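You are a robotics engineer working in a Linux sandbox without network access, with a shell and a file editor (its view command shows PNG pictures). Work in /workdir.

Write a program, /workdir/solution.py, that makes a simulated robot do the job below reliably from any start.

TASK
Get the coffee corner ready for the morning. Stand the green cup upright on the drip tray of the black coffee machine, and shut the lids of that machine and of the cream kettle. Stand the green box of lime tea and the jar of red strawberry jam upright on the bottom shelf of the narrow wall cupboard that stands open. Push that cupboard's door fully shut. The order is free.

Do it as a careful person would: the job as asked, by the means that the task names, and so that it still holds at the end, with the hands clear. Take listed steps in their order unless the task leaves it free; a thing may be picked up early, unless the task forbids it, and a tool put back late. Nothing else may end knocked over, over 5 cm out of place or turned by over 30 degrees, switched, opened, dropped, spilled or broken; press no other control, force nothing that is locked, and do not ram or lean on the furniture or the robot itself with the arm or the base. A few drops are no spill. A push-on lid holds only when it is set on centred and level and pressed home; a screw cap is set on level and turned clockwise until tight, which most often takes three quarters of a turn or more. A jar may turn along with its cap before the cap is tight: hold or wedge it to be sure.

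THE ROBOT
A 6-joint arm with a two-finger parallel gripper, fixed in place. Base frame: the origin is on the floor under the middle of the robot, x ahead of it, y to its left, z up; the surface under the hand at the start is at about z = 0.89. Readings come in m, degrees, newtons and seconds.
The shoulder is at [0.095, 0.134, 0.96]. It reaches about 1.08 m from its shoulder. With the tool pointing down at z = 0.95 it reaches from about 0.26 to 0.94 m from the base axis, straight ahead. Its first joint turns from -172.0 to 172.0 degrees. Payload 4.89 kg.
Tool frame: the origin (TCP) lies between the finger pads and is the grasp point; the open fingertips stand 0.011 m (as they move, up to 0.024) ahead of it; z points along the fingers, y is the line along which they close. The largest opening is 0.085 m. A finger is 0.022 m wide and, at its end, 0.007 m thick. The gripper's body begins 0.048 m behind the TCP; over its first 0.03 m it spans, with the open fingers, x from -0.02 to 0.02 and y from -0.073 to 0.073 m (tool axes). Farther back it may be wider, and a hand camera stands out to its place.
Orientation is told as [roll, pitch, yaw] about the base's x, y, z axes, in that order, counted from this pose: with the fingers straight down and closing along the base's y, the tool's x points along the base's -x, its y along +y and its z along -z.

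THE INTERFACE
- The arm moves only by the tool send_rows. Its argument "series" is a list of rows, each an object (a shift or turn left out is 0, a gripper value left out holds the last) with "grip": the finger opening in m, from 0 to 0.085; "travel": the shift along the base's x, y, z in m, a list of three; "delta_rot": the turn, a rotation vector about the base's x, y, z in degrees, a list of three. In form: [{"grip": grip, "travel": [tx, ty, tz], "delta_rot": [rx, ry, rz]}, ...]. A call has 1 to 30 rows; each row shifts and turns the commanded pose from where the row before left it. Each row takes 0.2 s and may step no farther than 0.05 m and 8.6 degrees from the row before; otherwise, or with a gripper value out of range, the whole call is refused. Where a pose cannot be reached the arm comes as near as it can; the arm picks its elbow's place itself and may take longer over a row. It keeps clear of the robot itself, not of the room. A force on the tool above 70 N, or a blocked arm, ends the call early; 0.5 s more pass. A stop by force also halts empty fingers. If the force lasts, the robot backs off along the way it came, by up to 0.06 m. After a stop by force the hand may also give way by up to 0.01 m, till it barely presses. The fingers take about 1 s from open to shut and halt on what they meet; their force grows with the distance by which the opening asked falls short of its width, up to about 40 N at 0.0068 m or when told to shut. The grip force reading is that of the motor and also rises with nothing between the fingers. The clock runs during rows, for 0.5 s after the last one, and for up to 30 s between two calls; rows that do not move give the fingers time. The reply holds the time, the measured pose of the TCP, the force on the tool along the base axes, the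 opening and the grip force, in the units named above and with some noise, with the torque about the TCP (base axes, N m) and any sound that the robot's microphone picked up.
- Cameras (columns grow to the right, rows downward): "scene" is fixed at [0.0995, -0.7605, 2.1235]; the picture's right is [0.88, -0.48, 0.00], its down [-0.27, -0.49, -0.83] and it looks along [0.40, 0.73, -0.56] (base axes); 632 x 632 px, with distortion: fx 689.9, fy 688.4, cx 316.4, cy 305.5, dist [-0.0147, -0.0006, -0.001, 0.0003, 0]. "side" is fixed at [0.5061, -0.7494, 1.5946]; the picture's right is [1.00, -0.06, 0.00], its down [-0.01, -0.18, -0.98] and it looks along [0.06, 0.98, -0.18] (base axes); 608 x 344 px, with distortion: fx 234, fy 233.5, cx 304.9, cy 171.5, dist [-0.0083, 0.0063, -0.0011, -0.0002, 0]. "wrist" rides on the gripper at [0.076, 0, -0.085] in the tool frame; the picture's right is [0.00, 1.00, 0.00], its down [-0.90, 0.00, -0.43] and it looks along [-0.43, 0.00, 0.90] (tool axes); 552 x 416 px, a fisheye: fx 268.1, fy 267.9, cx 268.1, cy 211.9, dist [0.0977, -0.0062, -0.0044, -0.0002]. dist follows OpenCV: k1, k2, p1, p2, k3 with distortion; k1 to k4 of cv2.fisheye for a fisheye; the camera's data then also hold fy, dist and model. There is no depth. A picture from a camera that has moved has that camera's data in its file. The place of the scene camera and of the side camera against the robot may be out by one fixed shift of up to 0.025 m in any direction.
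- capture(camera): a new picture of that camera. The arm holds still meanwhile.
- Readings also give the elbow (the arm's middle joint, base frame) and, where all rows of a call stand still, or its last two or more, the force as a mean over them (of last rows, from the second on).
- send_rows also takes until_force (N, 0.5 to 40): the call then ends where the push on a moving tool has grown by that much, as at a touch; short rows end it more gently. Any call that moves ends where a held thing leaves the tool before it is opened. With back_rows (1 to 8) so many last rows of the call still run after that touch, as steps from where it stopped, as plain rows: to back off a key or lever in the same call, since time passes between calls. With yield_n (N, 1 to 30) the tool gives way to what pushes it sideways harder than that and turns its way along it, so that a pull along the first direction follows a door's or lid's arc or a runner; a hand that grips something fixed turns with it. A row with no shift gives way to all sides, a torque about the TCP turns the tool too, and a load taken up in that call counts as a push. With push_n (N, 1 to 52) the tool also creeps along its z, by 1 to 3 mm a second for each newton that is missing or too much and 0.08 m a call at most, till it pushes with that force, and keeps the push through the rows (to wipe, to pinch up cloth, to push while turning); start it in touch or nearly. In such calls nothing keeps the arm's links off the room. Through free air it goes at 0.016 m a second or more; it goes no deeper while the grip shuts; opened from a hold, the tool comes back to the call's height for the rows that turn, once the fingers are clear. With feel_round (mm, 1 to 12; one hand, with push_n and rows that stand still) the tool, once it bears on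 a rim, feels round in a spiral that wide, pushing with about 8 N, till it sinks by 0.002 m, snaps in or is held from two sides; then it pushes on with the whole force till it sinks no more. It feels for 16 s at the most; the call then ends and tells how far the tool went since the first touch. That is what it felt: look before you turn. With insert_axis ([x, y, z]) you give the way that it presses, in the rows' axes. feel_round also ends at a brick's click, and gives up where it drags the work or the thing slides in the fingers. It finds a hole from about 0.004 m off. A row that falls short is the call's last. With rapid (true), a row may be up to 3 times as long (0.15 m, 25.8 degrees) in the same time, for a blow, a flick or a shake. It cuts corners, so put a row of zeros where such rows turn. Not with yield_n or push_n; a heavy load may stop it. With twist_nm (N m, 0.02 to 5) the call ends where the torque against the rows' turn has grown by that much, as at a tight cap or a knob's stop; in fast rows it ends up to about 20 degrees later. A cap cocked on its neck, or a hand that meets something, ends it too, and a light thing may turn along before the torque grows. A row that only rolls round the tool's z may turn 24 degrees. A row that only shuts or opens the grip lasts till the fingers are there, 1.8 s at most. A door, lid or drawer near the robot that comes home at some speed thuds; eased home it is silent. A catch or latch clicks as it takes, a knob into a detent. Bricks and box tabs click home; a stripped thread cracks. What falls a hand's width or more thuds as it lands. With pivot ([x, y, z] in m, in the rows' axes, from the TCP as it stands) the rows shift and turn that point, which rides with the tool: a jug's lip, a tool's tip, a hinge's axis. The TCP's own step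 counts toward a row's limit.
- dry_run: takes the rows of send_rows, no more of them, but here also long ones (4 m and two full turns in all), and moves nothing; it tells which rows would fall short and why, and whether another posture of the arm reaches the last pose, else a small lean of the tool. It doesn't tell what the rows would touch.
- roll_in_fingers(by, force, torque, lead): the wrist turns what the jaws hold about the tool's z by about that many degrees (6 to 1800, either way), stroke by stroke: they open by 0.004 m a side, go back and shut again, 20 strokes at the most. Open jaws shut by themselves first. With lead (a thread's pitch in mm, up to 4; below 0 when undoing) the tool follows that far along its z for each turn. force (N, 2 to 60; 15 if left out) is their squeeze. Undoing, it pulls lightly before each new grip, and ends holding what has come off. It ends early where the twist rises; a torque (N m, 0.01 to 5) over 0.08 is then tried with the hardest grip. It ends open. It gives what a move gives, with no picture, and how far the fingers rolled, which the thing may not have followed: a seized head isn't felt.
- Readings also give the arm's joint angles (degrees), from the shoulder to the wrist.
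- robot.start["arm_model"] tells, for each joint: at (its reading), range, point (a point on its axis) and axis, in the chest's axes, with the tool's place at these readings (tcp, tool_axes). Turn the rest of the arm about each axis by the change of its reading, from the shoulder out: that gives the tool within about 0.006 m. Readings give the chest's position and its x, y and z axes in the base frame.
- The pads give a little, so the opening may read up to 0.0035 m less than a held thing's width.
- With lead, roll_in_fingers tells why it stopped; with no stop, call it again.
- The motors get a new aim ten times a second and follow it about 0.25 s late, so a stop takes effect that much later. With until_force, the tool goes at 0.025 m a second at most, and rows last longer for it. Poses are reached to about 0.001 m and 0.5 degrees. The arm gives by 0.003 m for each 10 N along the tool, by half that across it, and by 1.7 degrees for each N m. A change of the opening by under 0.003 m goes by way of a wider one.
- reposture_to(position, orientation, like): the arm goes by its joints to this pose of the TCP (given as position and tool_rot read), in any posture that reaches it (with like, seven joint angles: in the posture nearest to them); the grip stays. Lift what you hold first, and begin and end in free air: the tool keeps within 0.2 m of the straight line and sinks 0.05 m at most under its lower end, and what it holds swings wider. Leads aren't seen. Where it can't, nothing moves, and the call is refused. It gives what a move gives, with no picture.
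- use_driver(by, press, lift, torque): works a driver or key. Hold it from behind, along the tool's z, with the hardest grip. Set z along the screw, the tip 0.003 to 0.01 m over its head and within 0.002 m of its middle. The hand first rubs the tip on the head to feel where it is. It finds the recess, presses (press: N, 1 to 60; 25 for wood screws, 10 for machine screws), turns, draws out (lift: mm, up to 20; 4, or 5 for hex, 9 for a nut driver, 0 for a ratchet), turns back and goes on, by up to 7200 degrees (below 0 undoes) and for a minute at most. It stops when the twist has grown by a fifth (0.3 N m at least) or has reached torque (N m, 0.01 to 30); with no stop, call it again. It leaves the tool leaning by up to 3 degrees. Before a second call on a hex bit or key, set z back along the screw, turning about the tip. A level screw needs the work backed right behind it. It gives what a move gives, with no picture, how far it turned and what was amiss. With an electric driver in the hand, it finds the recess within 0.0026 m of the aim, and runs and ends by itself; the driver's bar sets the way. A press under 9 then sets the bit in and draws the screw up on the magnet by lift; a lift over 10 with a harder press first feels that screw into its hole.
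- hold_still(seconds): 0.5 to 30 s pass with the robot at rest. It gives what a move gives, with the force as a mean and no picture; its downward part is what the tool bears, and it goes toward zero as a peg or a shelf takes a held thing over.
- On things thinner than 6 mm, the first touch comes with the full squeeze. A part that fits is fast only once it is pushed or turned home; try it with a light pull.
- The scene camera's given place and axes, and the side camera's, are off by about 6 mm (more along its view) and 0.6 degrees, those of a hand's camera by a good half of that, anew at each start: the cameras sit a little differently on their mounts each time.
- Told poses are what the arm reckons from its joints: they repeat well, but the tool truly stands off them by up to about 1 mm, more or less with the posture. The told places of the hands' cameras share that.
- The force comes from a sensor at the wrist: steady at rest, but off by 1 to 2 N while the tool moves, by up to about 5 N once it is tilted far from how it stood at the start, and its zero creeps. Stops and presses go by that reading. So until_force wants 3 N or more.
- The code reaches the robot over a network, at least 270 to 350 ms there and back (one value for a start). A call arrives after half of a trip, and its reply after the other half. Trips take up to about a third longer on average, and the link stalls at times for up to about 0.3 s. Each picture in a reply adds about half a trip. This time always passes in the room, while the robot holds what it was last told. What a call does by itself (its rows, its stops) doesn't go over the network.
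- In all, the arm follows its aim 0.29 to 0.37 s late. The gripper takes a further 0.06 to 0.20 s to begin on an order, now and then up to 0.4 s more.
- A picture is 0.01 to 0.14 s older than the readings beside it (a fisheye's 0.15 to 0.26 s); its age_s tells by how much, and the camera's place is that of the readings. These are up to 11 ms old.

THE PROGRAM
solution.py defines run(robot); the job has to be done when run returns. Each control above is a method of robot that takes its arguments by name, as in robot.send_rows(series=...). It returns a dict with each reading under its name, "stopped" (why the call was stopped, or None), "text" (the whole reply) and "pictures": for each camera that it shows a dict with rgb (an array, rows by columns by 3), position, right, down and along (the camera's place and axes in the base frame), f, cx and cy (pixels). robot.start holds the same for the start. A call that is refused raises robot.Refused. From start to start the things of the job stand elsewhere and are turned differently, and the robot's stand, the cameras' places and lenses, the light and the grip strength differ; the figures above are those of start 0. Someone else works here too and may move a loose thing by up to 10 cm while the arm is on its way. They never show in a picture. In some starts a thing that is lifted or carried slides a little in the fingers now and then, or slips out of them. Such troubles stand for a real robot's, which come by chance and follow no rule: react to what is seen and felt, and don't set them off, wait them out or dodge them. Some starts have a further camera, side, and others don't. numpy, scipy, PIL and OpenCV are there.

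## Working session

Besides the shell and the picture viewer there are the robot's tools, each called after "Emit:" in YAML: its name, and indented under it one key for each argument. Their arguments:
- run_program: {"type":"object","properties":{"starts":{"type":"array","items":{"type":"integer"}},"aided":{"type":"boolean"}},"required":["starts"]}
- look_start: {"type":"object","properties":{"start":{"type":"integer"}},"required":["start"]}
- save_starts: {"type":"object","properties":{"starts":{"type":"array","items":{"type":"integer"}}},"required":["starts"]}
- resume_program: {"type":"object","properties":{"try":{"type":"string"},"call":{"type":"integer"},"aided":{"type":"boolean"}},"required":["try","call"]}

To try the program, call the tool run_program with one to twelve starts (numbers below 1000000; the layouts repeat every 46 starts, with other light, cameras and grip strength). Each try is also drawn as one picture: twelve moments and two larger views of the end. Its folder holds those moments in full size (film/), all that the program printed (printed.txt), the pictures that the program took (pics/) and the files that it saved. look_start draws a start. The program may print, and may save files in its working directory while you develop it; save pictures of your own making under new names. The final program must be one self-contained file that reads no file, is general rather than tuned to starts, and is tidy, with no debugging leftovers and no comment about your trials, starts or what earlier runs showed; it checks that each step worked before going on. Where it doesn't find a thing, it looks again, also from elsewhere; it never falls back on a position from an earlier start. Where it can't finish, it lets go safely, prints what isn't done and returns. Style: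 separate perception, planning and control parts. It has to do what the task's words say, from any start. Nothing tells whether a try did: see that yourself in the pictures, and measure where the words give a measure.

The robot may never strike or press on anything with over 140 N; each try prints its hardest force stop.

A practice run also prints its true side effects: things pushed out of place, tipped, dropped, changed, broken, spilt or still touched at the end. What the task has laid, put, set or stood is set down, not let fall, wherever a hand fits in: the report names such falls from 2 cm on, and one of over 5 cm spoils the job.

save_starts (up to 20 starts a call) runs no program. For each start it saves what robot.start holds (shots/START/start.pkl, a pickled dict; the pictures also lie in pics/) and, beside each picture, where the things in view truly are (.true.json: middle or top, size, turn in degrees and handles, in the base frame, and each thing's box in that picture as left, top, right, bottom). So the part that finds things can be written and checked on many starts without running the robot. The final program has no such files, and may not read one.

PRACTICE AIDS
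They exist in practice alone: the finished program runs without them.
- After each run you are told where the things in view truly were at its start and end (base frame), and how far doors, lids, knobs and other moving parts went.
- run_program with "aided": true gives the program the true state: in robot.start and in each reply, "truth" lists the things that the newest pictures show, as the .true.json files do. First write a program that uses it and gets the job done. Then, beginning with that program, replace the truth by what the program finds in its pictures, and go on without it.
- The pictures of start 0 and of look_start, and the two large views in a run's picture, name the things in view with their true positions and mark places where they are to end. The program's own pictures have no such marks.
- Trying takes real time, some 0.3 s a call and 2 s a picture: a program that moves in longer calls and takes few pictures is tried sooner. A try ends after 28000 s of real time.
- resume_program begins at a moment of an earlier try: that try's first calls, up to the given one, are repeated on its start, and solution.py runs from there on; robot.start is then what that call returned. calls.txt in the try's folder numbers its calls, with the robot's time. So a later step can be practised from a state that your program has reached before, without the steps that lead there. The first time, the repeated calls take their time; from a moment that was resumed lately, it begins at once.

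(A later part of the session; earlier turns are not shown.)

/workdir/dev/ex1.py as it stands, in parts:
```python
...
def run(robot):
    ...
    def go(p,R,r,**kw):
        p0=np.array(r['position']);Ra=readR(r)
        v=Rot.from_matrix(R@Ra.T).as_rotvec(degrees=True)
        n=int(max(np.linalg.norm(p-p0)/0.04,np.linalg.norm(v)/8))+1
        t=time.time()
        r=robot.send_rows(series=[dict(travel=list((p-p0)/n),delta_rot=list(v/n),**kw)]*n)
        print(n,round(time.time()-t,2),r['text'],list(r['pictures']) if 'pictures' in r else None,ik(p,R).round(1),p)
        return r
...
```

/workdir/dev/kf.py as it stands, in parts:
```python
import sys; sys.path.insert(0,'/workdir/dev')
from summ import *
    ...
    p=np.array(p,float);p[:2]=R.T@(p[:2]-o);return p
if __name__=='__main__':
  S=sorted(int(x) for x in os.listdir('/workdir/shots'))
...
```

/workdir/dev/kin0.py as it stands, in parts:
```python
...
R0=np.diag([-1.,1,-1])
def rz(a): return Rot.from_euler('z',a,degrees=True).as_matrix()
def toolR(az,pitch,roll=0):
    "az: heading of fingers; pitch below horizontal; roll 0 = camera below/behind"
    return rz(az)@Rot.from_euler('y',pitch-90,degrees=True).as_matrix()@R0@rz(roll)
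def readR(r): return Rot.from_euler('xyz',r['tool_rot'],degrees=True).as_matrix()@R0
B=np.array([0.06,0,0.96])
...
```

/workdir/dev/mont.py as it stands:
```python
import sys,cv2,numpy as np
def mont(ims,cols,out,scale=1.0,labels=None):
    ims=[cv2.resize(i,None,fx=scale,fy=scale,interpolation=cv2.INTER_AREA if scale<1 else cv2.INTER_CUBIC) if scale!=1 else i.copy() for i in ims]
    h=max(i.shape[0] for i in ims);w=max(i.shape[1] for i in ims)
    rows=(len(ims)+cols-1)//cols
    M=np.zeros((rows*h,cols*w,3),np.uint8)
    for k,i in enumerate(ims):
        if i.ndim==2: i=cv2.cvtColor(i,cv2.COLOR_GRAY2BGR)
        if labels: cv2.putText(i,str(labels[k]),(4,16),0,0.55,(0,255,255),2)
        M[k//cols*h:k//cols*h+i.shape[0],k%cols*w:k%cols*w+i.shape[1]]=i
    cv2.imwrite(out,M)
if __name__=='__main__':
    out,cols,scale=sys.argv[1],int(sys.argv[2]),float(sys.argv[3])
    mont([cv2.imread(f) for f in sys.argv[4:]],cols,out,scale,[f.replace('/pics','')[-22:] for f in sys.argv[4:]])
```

View /workdir/view/a.png

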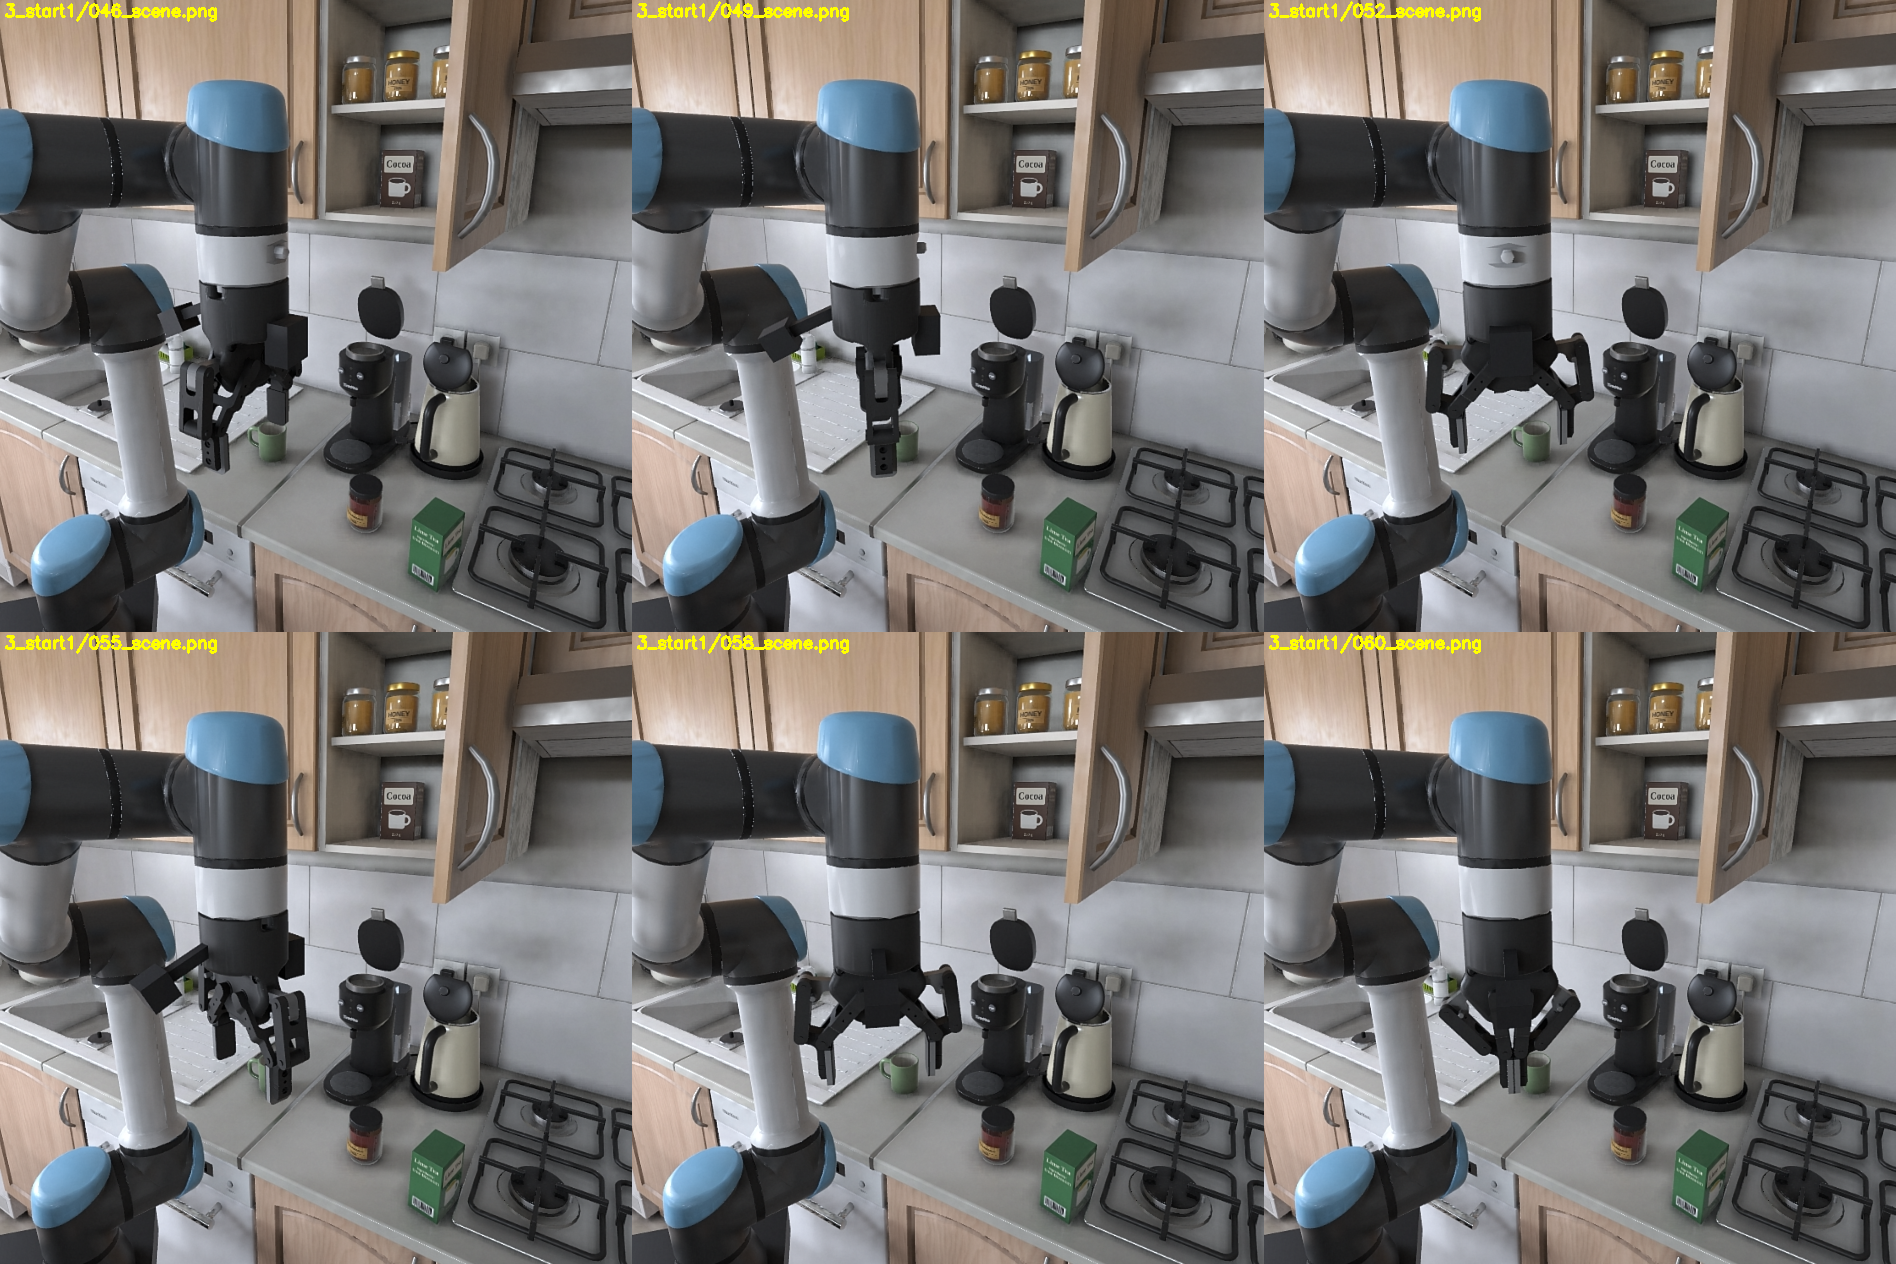

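```bash
cd /workdir; cat > dev/cam0.py <<'E'
import sys; sys.path.insert(0,'/workdir/dev')
from kin0 import *
import cv2,json,glob
from scipy.optimize import least_squares
np.set_printoptions(precision=4,suppress=True,linewidth=200)
class View:
    def __init__(s,p):
        s.rgb=np.asarray(p['rgb']);s.pos=np.array(p['position'],float)
        U,_,V=np.linalg.svd(np.c_[p['right'],p['down'],p['along']]);s.R=U@V
        s.pos0,s.R0=s.pos.copy(),s.R.copy()
        s.f=np.array([p['f'],p.get('fy',p['f'])]);s.c=np.array([p['cx'],p['cy']]);s.d=np.array(p['dist'],float);s.fish=p['model']=='fisheye'
    def fix(s,x):
        s.pos=s.pos0+s.R0@x[:3];s.R=s.R0@Rot.from_rotvec(x[3:6]).as_matrix()
    def proj(s,P):
        X=(np.asarray(P)-s.pos)@s.R
        r=np.hypot(X[...,0],X[...,1])+1e-12;d=s.d
        if s.fish:
            t=np.arctan2(r,X[...,2]);t2=t*t;k=t*(1+t2*(d[0]+t2*(d[1]+t2*(d[2]+t2*d[3]))))/r
        else:
            t2=(r/X[...,2])**2;k=(1+t2*(d[0]+t2*d[1]))/X[...,2]
        return X[...,:2]*k[...,None]*s.f+s.c
    def local(s,uv):
        m=(np.asarray(uv,float)-s.c)/s.f;r=np.linalg.norm(m,axis=-1)+1e-12;t=r.copy();d=s.d
        for _ in range(12):
            t2=t*t;t=r/(1+t2*(d[0]+t2*(d[1]+(t2*(d[2]+t2*d[3]) if s.fish else 0))))
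        if not s.fish:t=np.arctan(t)
        return np.concatenate([m*(np.sin(t)/r)[...,None],np.cos(t)[...,None]],-1)
    def ray(s,uv): return s.local(uv)@s.R.T
def load(f):
    p=json.load(open(f[:-4]+'.json'));p['rgb']=cv2.imread(f)[...,::-1].copy();return View(p)
def rect(v,o,a,b,ra,rb,res=0.0005,grid=0.02,T=lambda p:p):
    A=np.arange(ra[0],ra[1],res);Bv=np.arange(rb[1],rb[0],-res)
    P=np.array(o)+A[None,:,None]*np.array(a)+Bv[:,None,None]*np.array(b)
    uv=v.proj(T(P)).astype(np.float32)
    im=cv2.remap(v.rgb[...,::-1],uv[...,0],uv[...,1],cv2.INTER_CUBIC)
    im=(255*(im/255.)**0.65).astype(np.uint8);g=im.copy()
    for x in np.arange(np.ceil(ra[0]/grid)*grid,ra[1],grid):
        i=int(round((x-ra[0])/res));cv2.line(g,(i,0),(i,9999),(0,255,255),1)
    for y in np.arange(np.ceil(rb[0]/grid)*grid,rb[1],grid):
        i=int(round((rb[1]-y)/res));cv2.line(g,(0,i),(9999,i),(0,255,255),1)
    im=cv2.addWeighted(im,0.75,g,0.25,0)
    for x in np.arange(np.ceil(ra[0]/grid)*grid,ra[1],grid):
        cv2.putText(im,f'{x*100:.0f}',(int((x-ra[0])/res)-8,im.shape[0]-4),0,0.4,(0,0,255),1)
    for y in np.arange(np.ceil(rb[0]/grid)*grid,rb[1],grid):
        cv2.putText(im,f'{y*100:.0f}',(2,int((rb[1]-y)/res)+4),0,0.4,(0,0,255),1)
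    return im
def calib(V):
    sift=cv2.SIFT_create(1500,contrastThreshold=0.02);F=[]
    for v in V:
        g=cv2.cvtColor(v.rgb,cv2.COLOR_RGB2GRAY);k,d=sift.detectAndCompute(g,None)
        F.append((np.array([x.pt for x in k])-0.25,d))
    M=[]
    for i in range(len(V)):
        for j in range(i):
            b=V[i].pos-V[j].pos
            if np.linalg.norm(b)<0.03: continue
            m=[a for a,c in cv2.BFMatcher().knnMatch(F[i][1],F[j][1],k=2) if a.distance<0.75*c.distance]
            for a in m:
                p,q=F[i][0][a.queryIdx],F[j][0][a.trainIdx]
                if np.linalg.norm(p-q)>4: M.append((i,j,*p,*q))
    M=np.array(M);I,J=M[:,0].astype(int),M[:,1].astype(int)
    def res(x):
        for v in V:v.fix(x)
        R=np.array([v.R for v in V]);P=np.array([v.pos for v in V])
        o=x[6:8] if len(x)>6 else 0
        a=np.einsum('nij,nj->ni',R[I],V[0].local(M[:,2:4]+o));b=np.einsum('nij,nj->ni',R[J],V[0].local(M[:,4:6]+o))
        t=P[I]-P[J];na=np.cross(t,a);nb=np.cross(t,b)
        return 268*np.sum(na*b,1)/np.sqrt(np.sum(na*na+nb*nb,1))
    ok=np.abs(res(np.zeros(6)))<8
    print(len(M),ok.sum(),np.median(np.abs(res(np.zeros(6))[ok])))
    for n in (8,6):
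        s=least_squares(lambda x:res(x)[ok],np.zeros(n),loss='cauchy',f_scale=0.5,x_scale=[.003]*6+[1]*(n-6))
        print(s.x[:3]*1000,np.degrees(s.x[3:6]),s.x[6:],np.median(np.abs(s.fun)))
    res(s.x)
    return s.x
if __name__=='__main__':
    fs=sorted(glob.glob('runs/003_start1/pics/*wrist.png'));V=[load(f) for f in fs]
    x=calib(V);np.save('dev/cal003.npy',x)
    calib(V[:5]);calib(V[::4]);calib(V[1::4])
    L=pickle.load(open('runs/003_start1/log.pkl','rb'));print(L[0]['text'],L[0]['taken'])
    import re
    t=open('runs/003_start1/printed.txt').read()
    P=[json.loads(x) for x in re.findall(r'^position: (.*)',t,re.M)];Rr=[json.loads(x) for x in re.findall(r'tool_rot: (.*)',t)]
    for v,p,r in list(zip(V[1:],P,Rr))[:12]:
        R=readR({'tool_rot':r});print(R.T@(v.pos0-p),(R.T@v.R0).ravel())
E
python3 dev/cam0.py
```

```text
18677 8176 0.8292476931934181
[ 0.3093 -4.0857 -5.7303] [ 0.1758 -0.1116  0.0989] [1.4988 0.8579] 0.30193621769018325
[ 1.094  -3.4058 -5.9269] [0.0425 0.1514 0.0955] [] 0.3113142633818391
778 556 0.9459673952532206
[-1.2444 -3.582  -5.8359] [ 0.1625 -0.3885  0.2356] [ 3.5462 -0.0933] 0.261080793676794
[ 1.3951 -3.8565 -6.0472] [0.2232 0.0525 0.1812] [] 0.3052197280683111
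1289 417 1.2017824771191135
[-6.5458 -3.3945 -6.261 ] [ 0.1976 -0.9777  0.1334] [7.3987 1.6774] 0.4843545760774519
[ 0.2413 -2.9867 -6.5347] [0.0341 0.2154 0.1305] [] 0.4897262044133794
907 363 0.9849654618841818
[-2.6533 -5.9342 -6.1895] [0.0062 0.038  0.4376] [0.511  0.7634] 0.21553567271832563
[-2.3995 -5.4518 -6.3645] [-0.1256  0.1249  0.4475] [] 0.2215674372789117
taken 
[ 0.0768 -0.001  -0.0845] [ 0.0003 -0.9021 -0.4316  1.      0.0009 -0.0012  0.0015 -0.4316  0.9021]
[ 0.0782 -0.0007 -0.0848] [-0.0001 -0.902  -0.4317  1.      0.0012 -0.0028  0.003  -0.4317  0.902 ]
[ 0.0791 -0.0006 -0.0848] [ 0.0015 -0.9025 -0.4308  1.      0.0026 -0.0018  0.0027 -0.4308  0.9025]
[ 0.0787 -0.0009 -0.0853] [ 0.0023 -0.9027 -0.4303  1.      0.003  -0.0008  0.002  -0.4303  0.9027]
[ 0.0778 -0.0011 -0.0848] [ 0.0029 -0.9026 -0.4304  1.      0.0028  0.0008  0.0005 -0.4304  0.9027]
[ 0.0773 -0.0008 -0.0849] [ 0.0014 -0.9018 -0.4321  1.      0.0011  0.001  -0.0004 -0.4321  0.9018]
[ 0.0777 -0.0008 -0.0846] [ 0.0016 -0.902  -0.4318  1.      0.0014  0.0007 -0.     -0.4318  0.902 ]
[ 0.078  -0.0003 -0.0849] [ 0.0012 -0.901  -0.4339  1.      0.0022 -0.0018  0.0026 -0.4339  0.901 ]
[ 0.0778 -0.0005 -0.0855] [ 0.0014 -0.9029 -0.4298  1.      0.0021 -0.0011  0.0019 -0.4298  0.9029]
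[ 0.0784 -0.0003 -0.0852] [ 0.0017 -0.9019 -0.432   1.      0.0035 -0.0035  0.0047 -0.432   0.9019]
[ 0.0781 -0.0011 -0.0853] [ 0.0028 -0.9027 -0.4303  1.      0.0027  0.0008  0.0004 -0.4303  0.9027]
[ 0.0787 -0.0006 -0.0855] [ 0.0031 -0.9015 -0.4328  1.      0.0033  0.0002  0.0012 -0.4328  0.9015]
```

```bash
cd /workdir; cat > dev/m1.py <<'E'
from cam0 import *
from mont import mont
x=np.load('dev/cal003.npy')
def L(n):
    v=load(f'runs/003_start1/pics/{n:03d}_wrist.png');v.fix(x);return v
O=np.array([0.826,0.051,0]);K=lambda p:O+np.asarray(p)@rz(-45).T
Bw=lambda p:np.array([0.63,0.28,0])+np.asarray(p)@rz(-51).T
Kt=lambda p:np.array([0.813,0.187,0])+np.asarray(p)@rz(-55).T
X,Y=np.eye(3)[:2]
if __name__=='__main__':
    ims=[rect(L(16),[0,0,0],Y,Z,(-.1,.28),(.87,1.36),.0006,T=Bw),rect(L(14),[0,0,0],Y,Z,(-.1,.28),(.87,1.36),.0006,T=Bw),rect(L(9),[0,0.04,0],X,Z,(-.12,.26),(.87,1.36),.0006,T=Bw),
      rect(L(4),[0,0,0.912],X,Y,(-.12,.26),(-.12,.28),.0006,T=Bw),rect(L(11),[0,0,0.912],X,Y,(-.12,.26),(-.12,.28),.0006,T=Bw),rect(L(23),[0,0.05,0],X,Z,(-.16,.2),(.87,1.28),.0006,T=Kt)]
    mont(ims,3,'view/a.png')
    ims=[rect(L(n),[0,0.02,0],X,Z,(-.48,.04),(1.44,1.80),.0006,T=K) for n in (31,33)]+[rect(L(33),[0,0,1.497],X,Y,(-.48,.04),(-.02,.34),.0006,T=K),rect(L(36),[-0.018,0,0],Y,Z,(-.44,.08),(1.44,1.80),.0006,T=K)]
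    mont(ims,2,'view/b.png')
E
cd /workdir; PYTHONPATH=dev python3 dev/m1.py
```

```text
Traceback (most recent call last):
  File "/workdir/dev/m1.py", line 1, in <module>
    from cam0 import *
  File "/workdir/dev/cam0.py", line 3, in <module>
    import cv2,json,glob
ModuleNotFoundError: No module named 'cv2'
```

View /workdir/view/a.png

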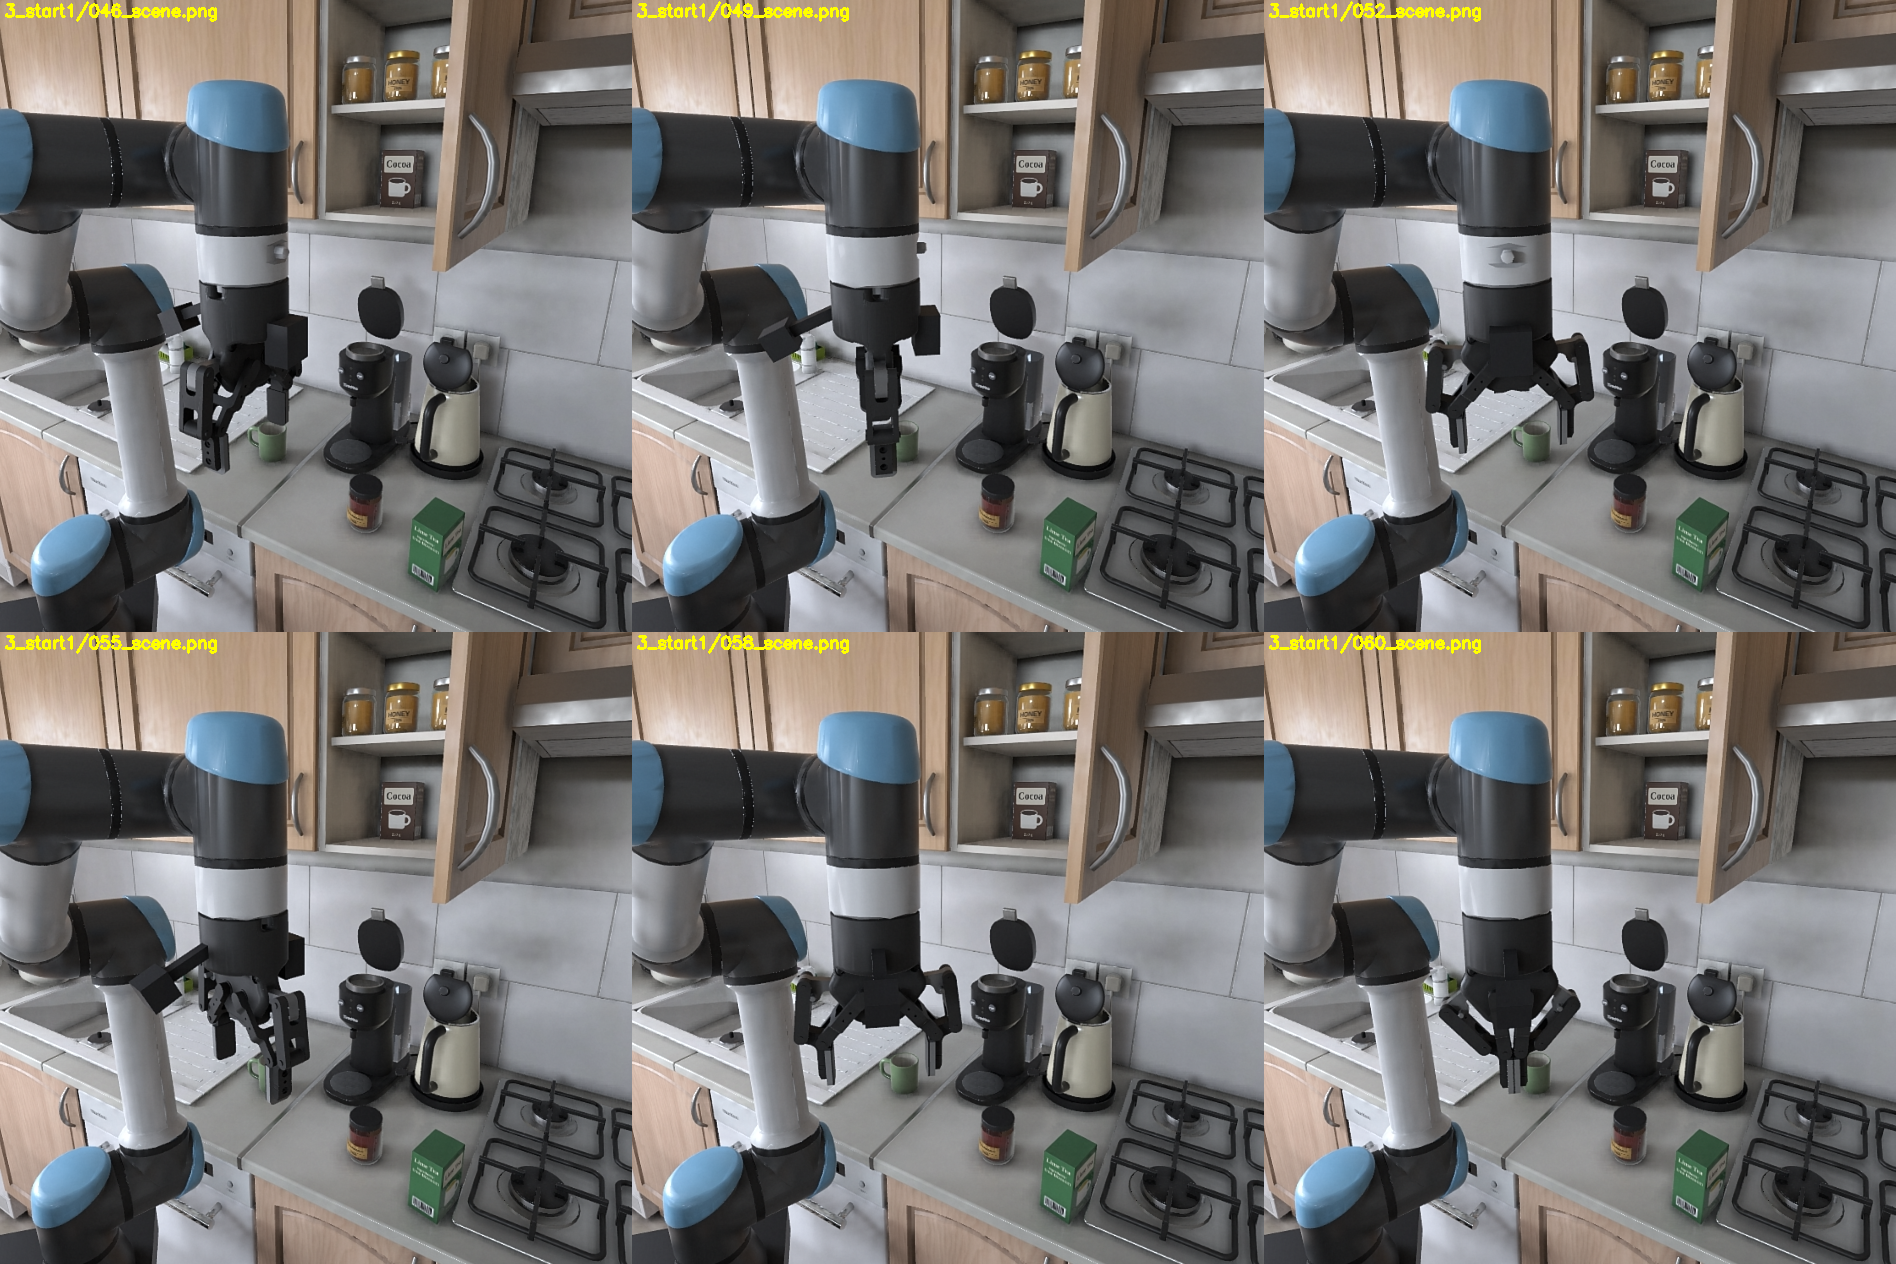

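View /workdir/view/b.png

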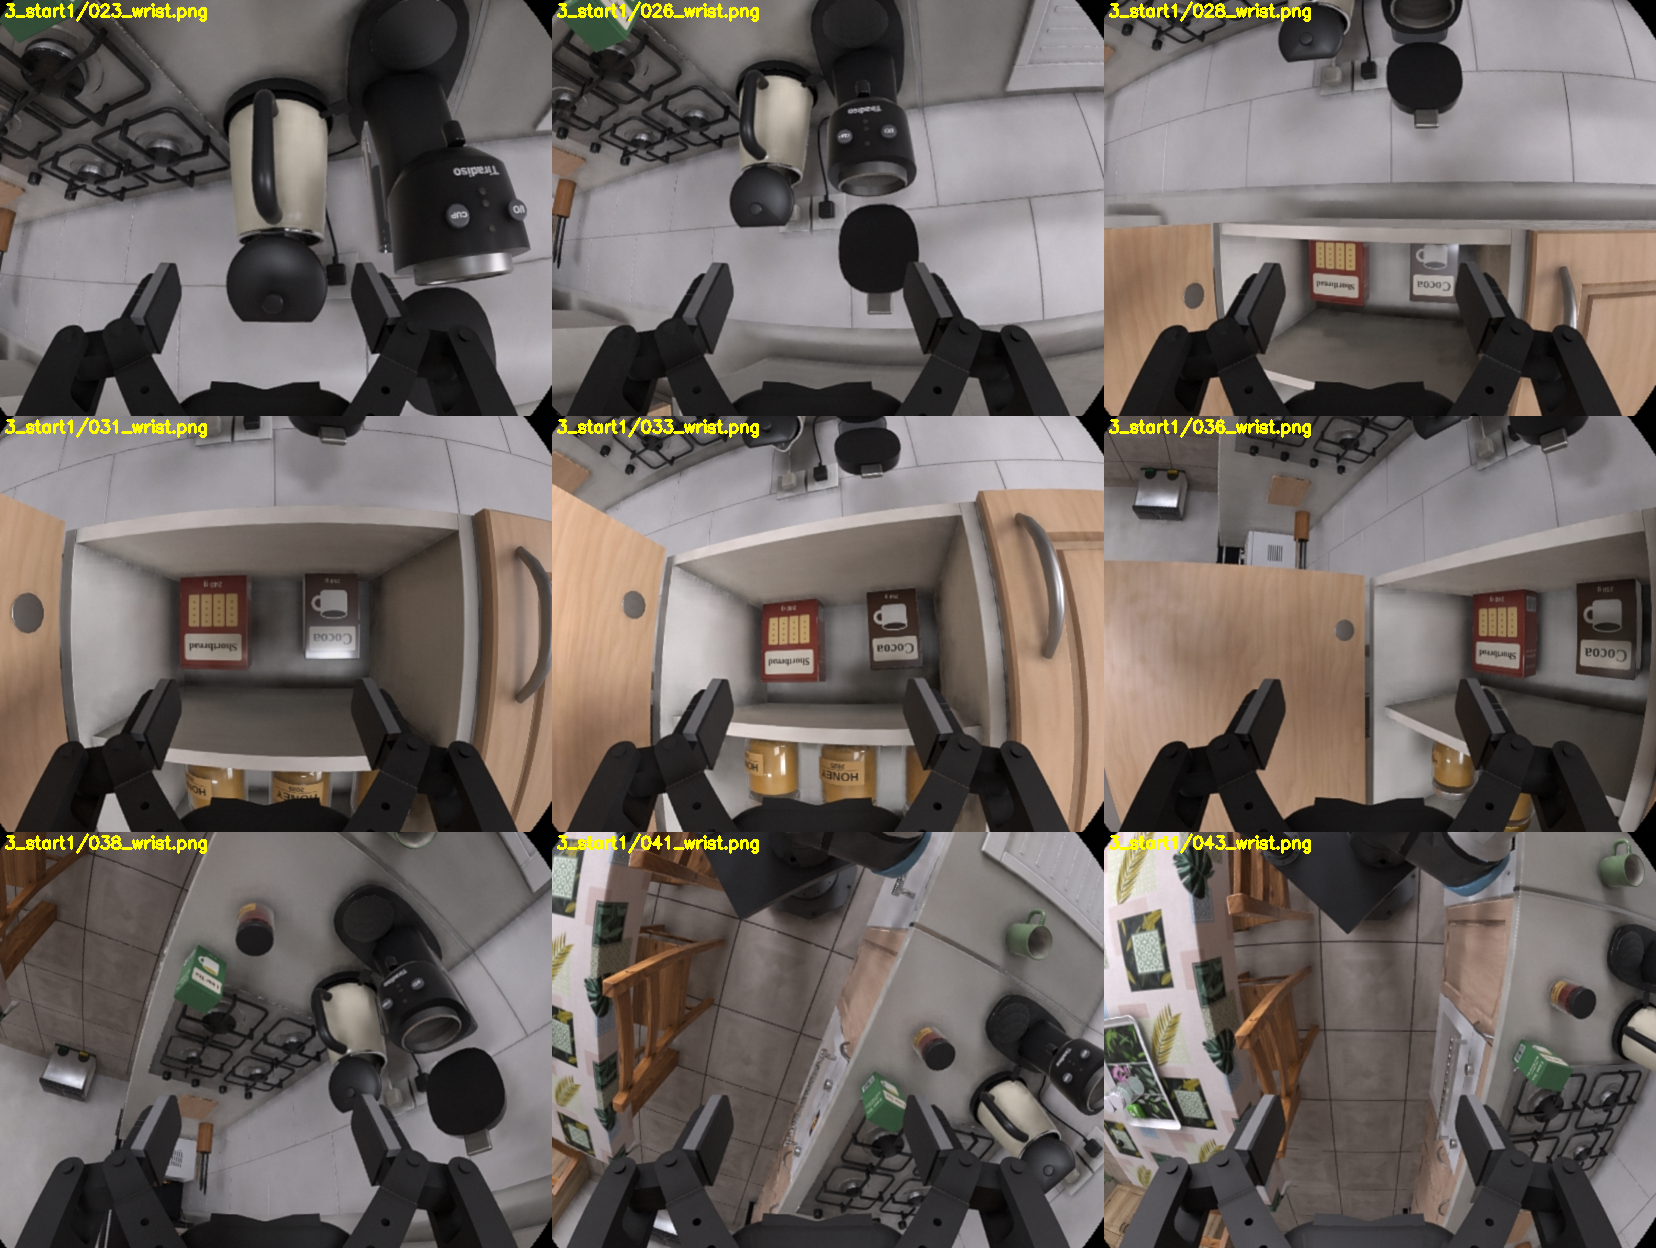

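```bash
cd /workdir; rm view/*.png; python3 dev/m1.py
```

```text
(no output)
```

View /workdir/view/a.png

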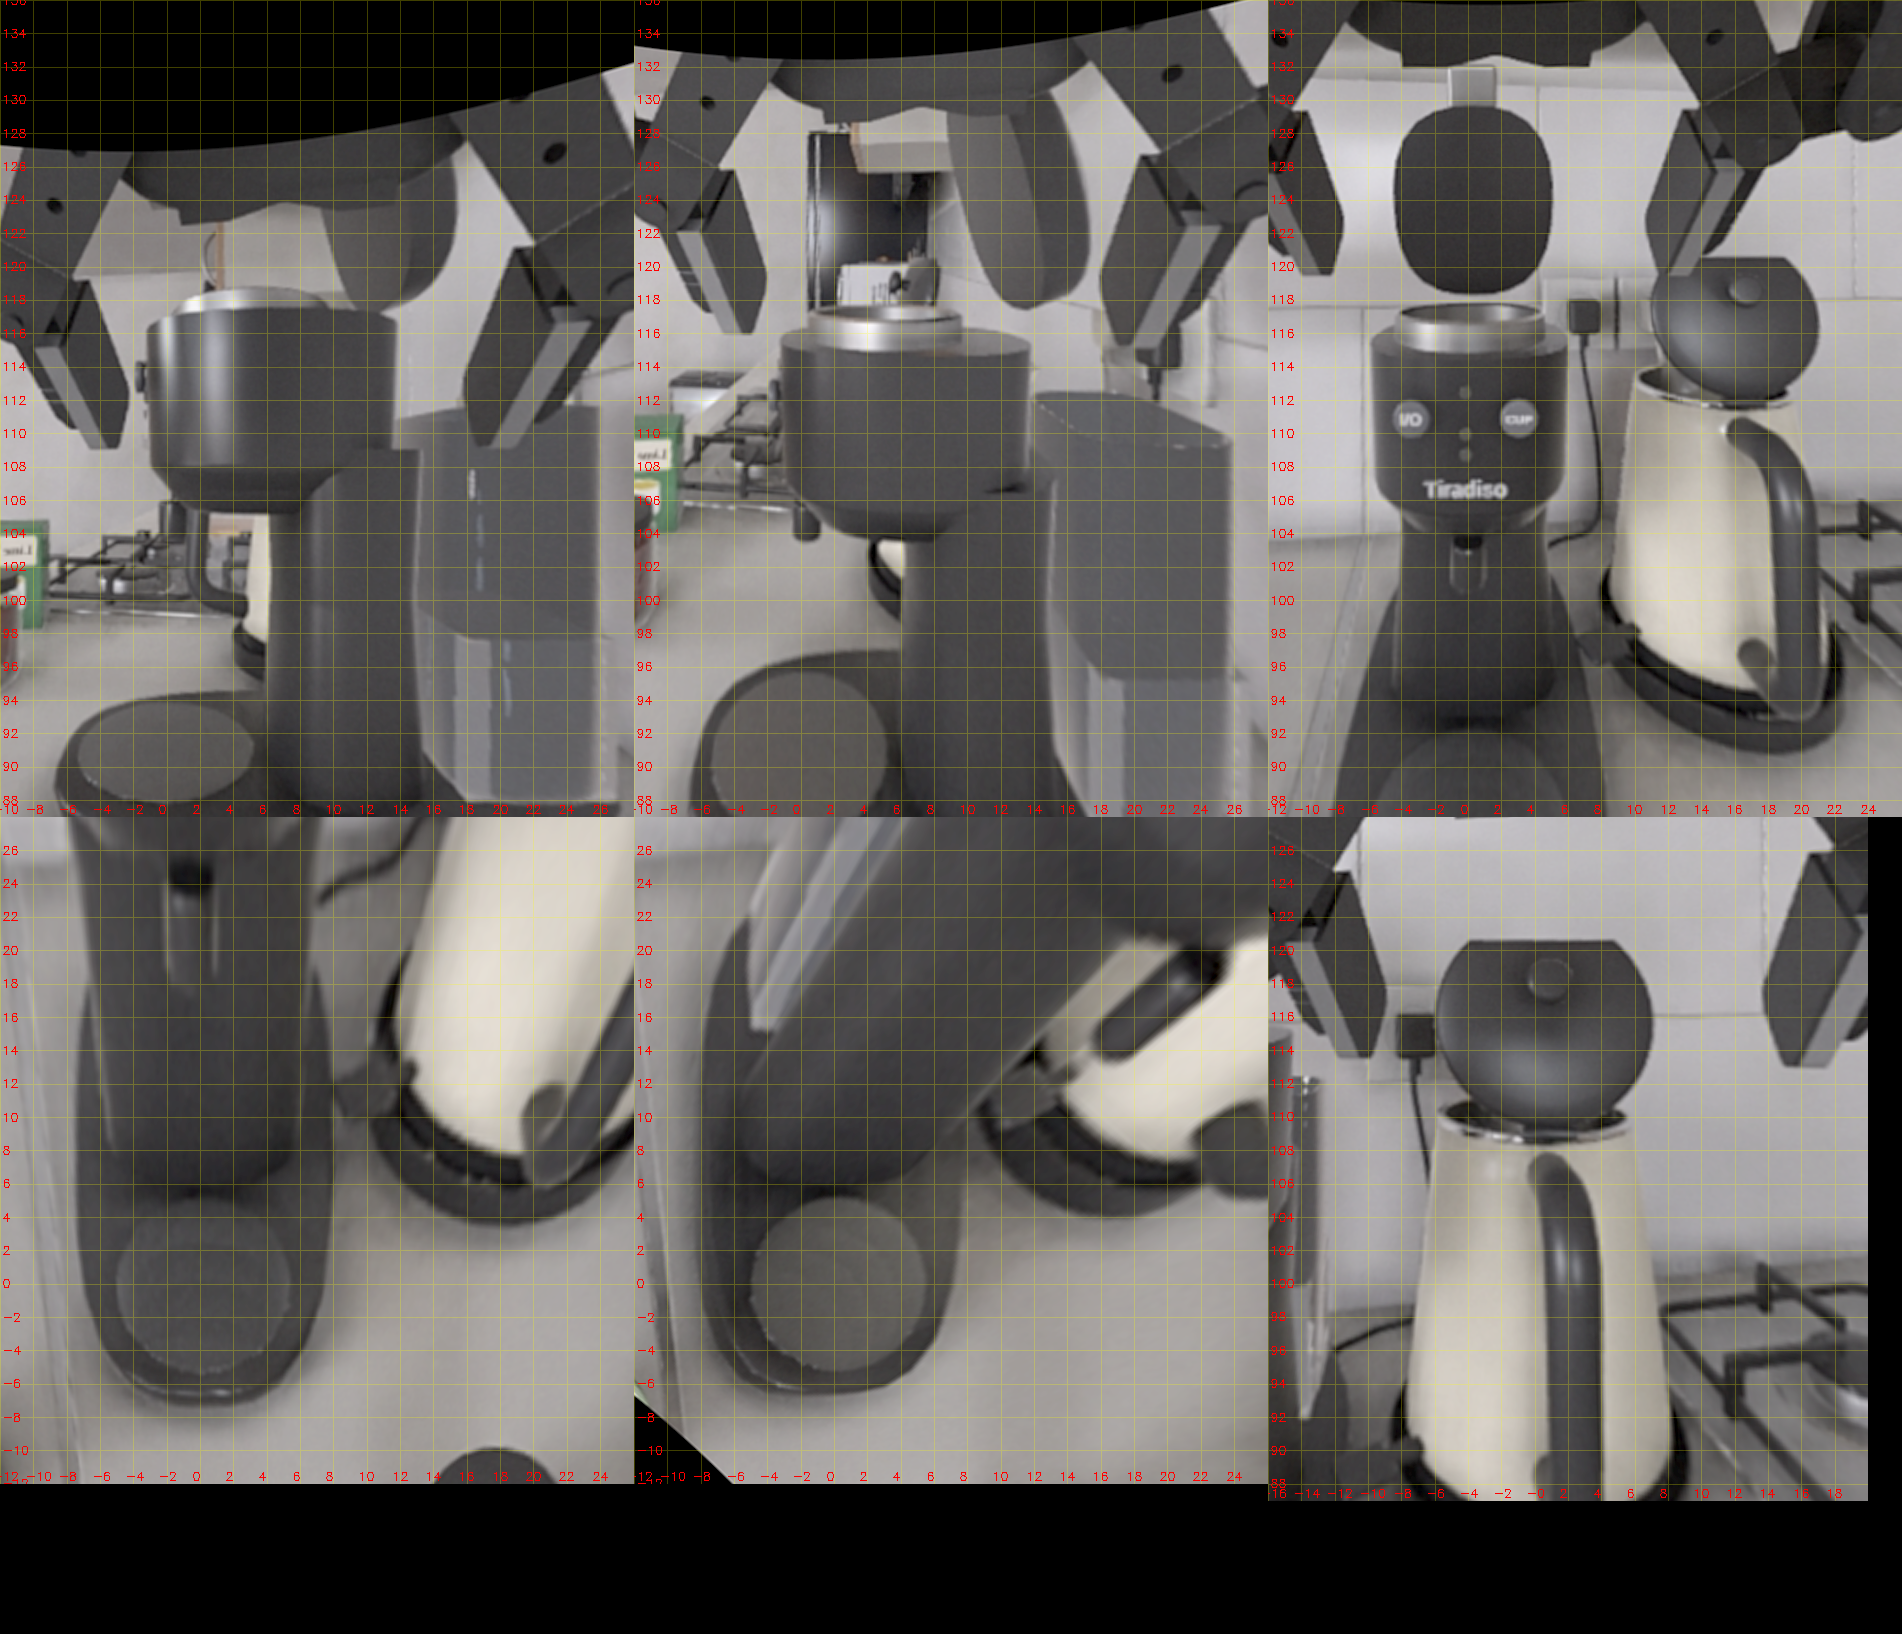

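View /workdir/view/b.png

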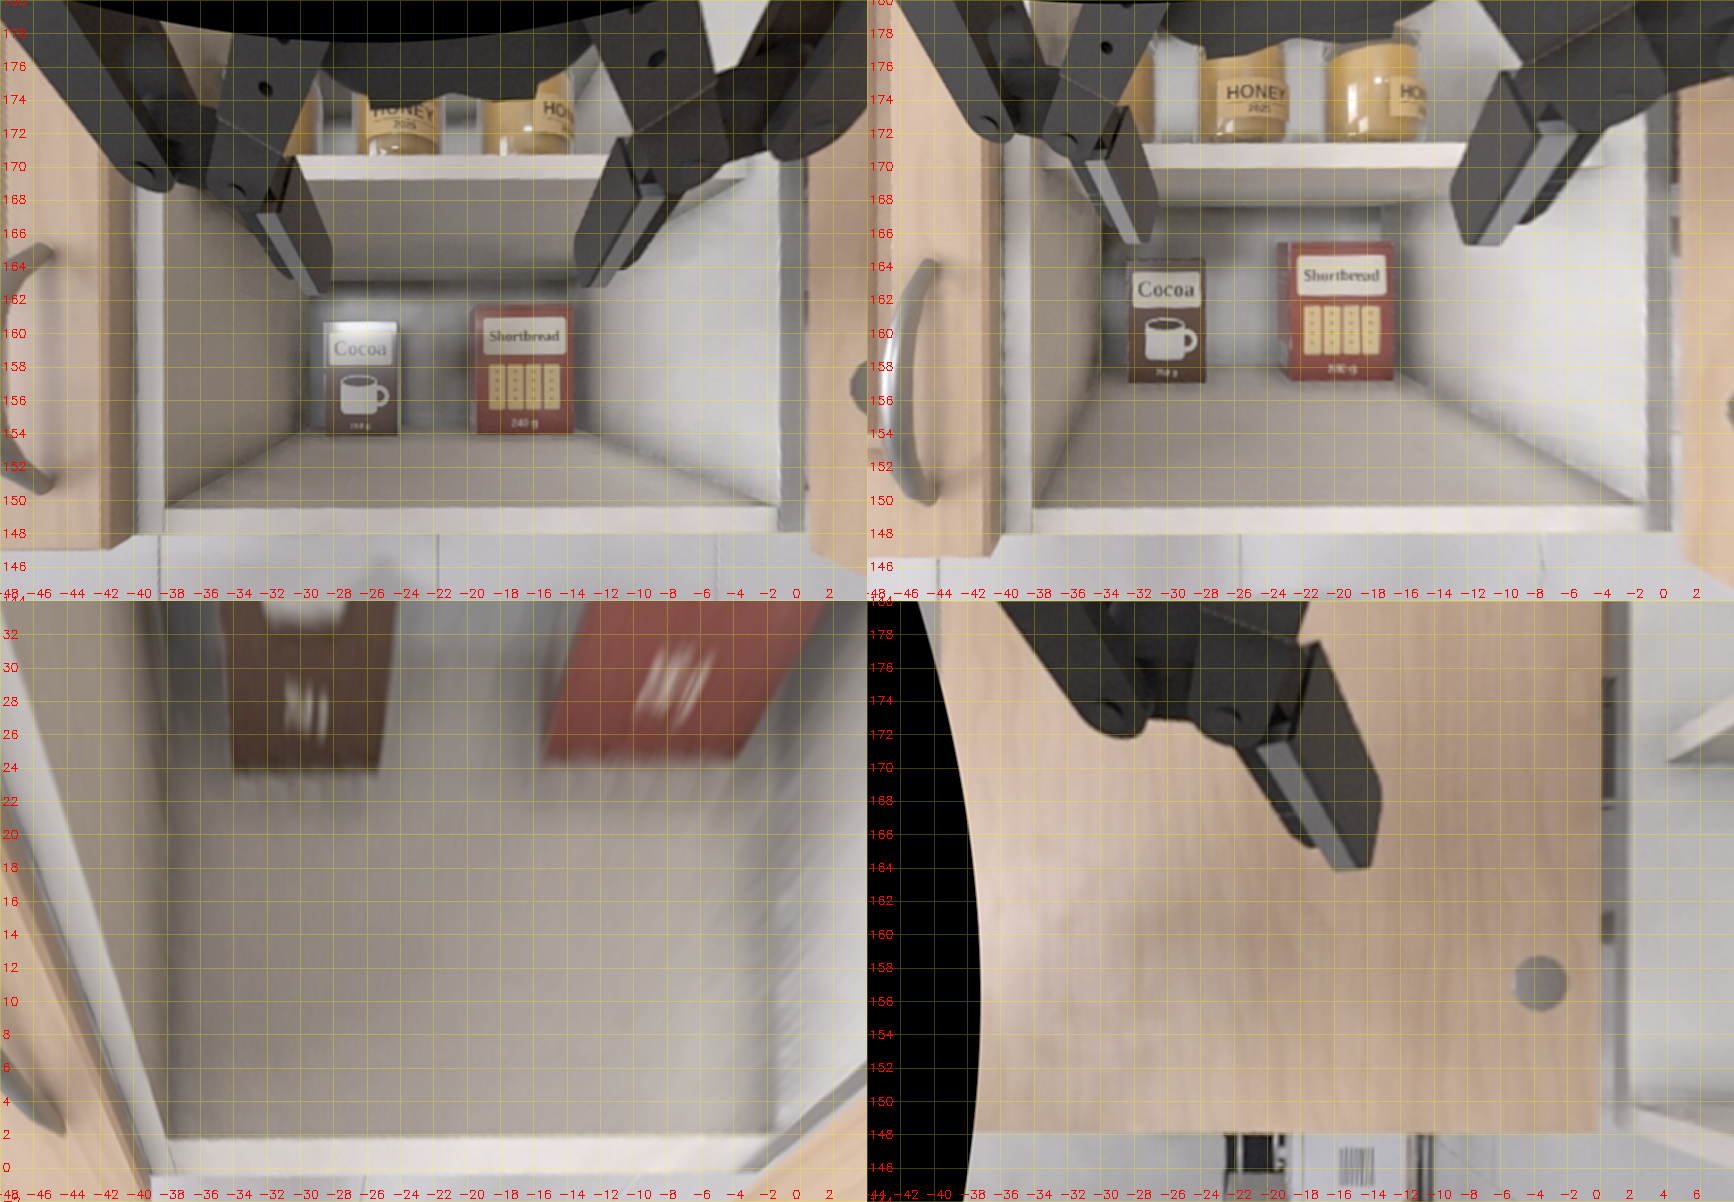

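```bash
cd /workdir; cat > dev/m2.py <<'E'
from m1 import *
ims=[rect(L(n),[0,0,0.89],X,Y,(-.9,.3),(-.45,.4),.0014,grid=0.05,T=K) for n in (2,41)]
def T(n,yaw):
    v=load(f'runs/003_start1/pics/{n:03d}_scene.png');R=toolR(yaw,90)
    return v,(lambda p:np.array([0.3168,-0.2884,1.35])+np.asarray(p)@R.T)
v,t=T(49,-5);a=rect(v,[0,0,0],X,Z,(-.12,.12),(-.32,.05),.0006,grid=0.01*2,T=t)
v,t=T(52,-95);b=rect(v,[0,0,0],Y,Z,(-.12,.12),(-.13,.05),.0003,grid=0.01,T=t)
v,t=T(60,85);c=rect(v,[0,0,0],Y,Z,(-.12,.12),(-.32,.05),.0006,grid=0.02,T=t)
mont(ims+[np.hstack([a,c]),b],2,'view/a.png')
def tri(*vp):
    A=np.zeros((3,3));b=np.zeros(3)
    for v,p in vp:
        d=v.ray(p);M=np.eye(3)-np.outer(d,d);A+=M;b+=M@v.pos
    return np.linalg.solve(A,b)
def onz(v,p,z):
    d=v.ray(p);return v.pos+d*(z-v.pos[2])/d[2]
print('plate corner',tri((L(41),(742-552,918-832)),(L(43),(1347-1104,933-832))))
s20=load('shots/20/pics/000_scene.png')
for p in [(880,1020),(897,1108),(808,1143),(808,1042),(818,1122)]: print(onz(s20,np.array(p)-632,0.797))
s0=load('shots/0/pics/000_side.png');s16=load('shots/16/pics/000_scene.png')
print('mast top',tri((s20,(660-632,1042-632)),(s0,(27,168))), 'led',tri((s20,(648-632,978-632)),(s16,(12,914-632))))
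print('hood',tri((load('shots/9/pics/000_scene.png'),(985-632,135)),(s16,(484,785-632))))
print(rz(45)@(tri((load('shots/9/pics/000_scene.png'),(985-632,135)),(s16,(484,785-632)))-O))
E
python3 dev/m2.py
```

```text
plate corner [ 0.1614 -0.2206  0.7623]
[0.1568 0.1183 0.797 ]
[ 0.1468 -0.2177  0.797 ]
[-0.133  -0.2117  0.797 ]
[-0.1252  0.1271  0.797 ]
[-0.1011 -0.1649  0.797 ]
mast top [-0.0451 -0.2344  1.5128] led [-0.0135 -0.2066  1.5904]
hood [ 0.7178 -0.0474  1.7063]
[-0.007  -0.1461  1.7063]
```

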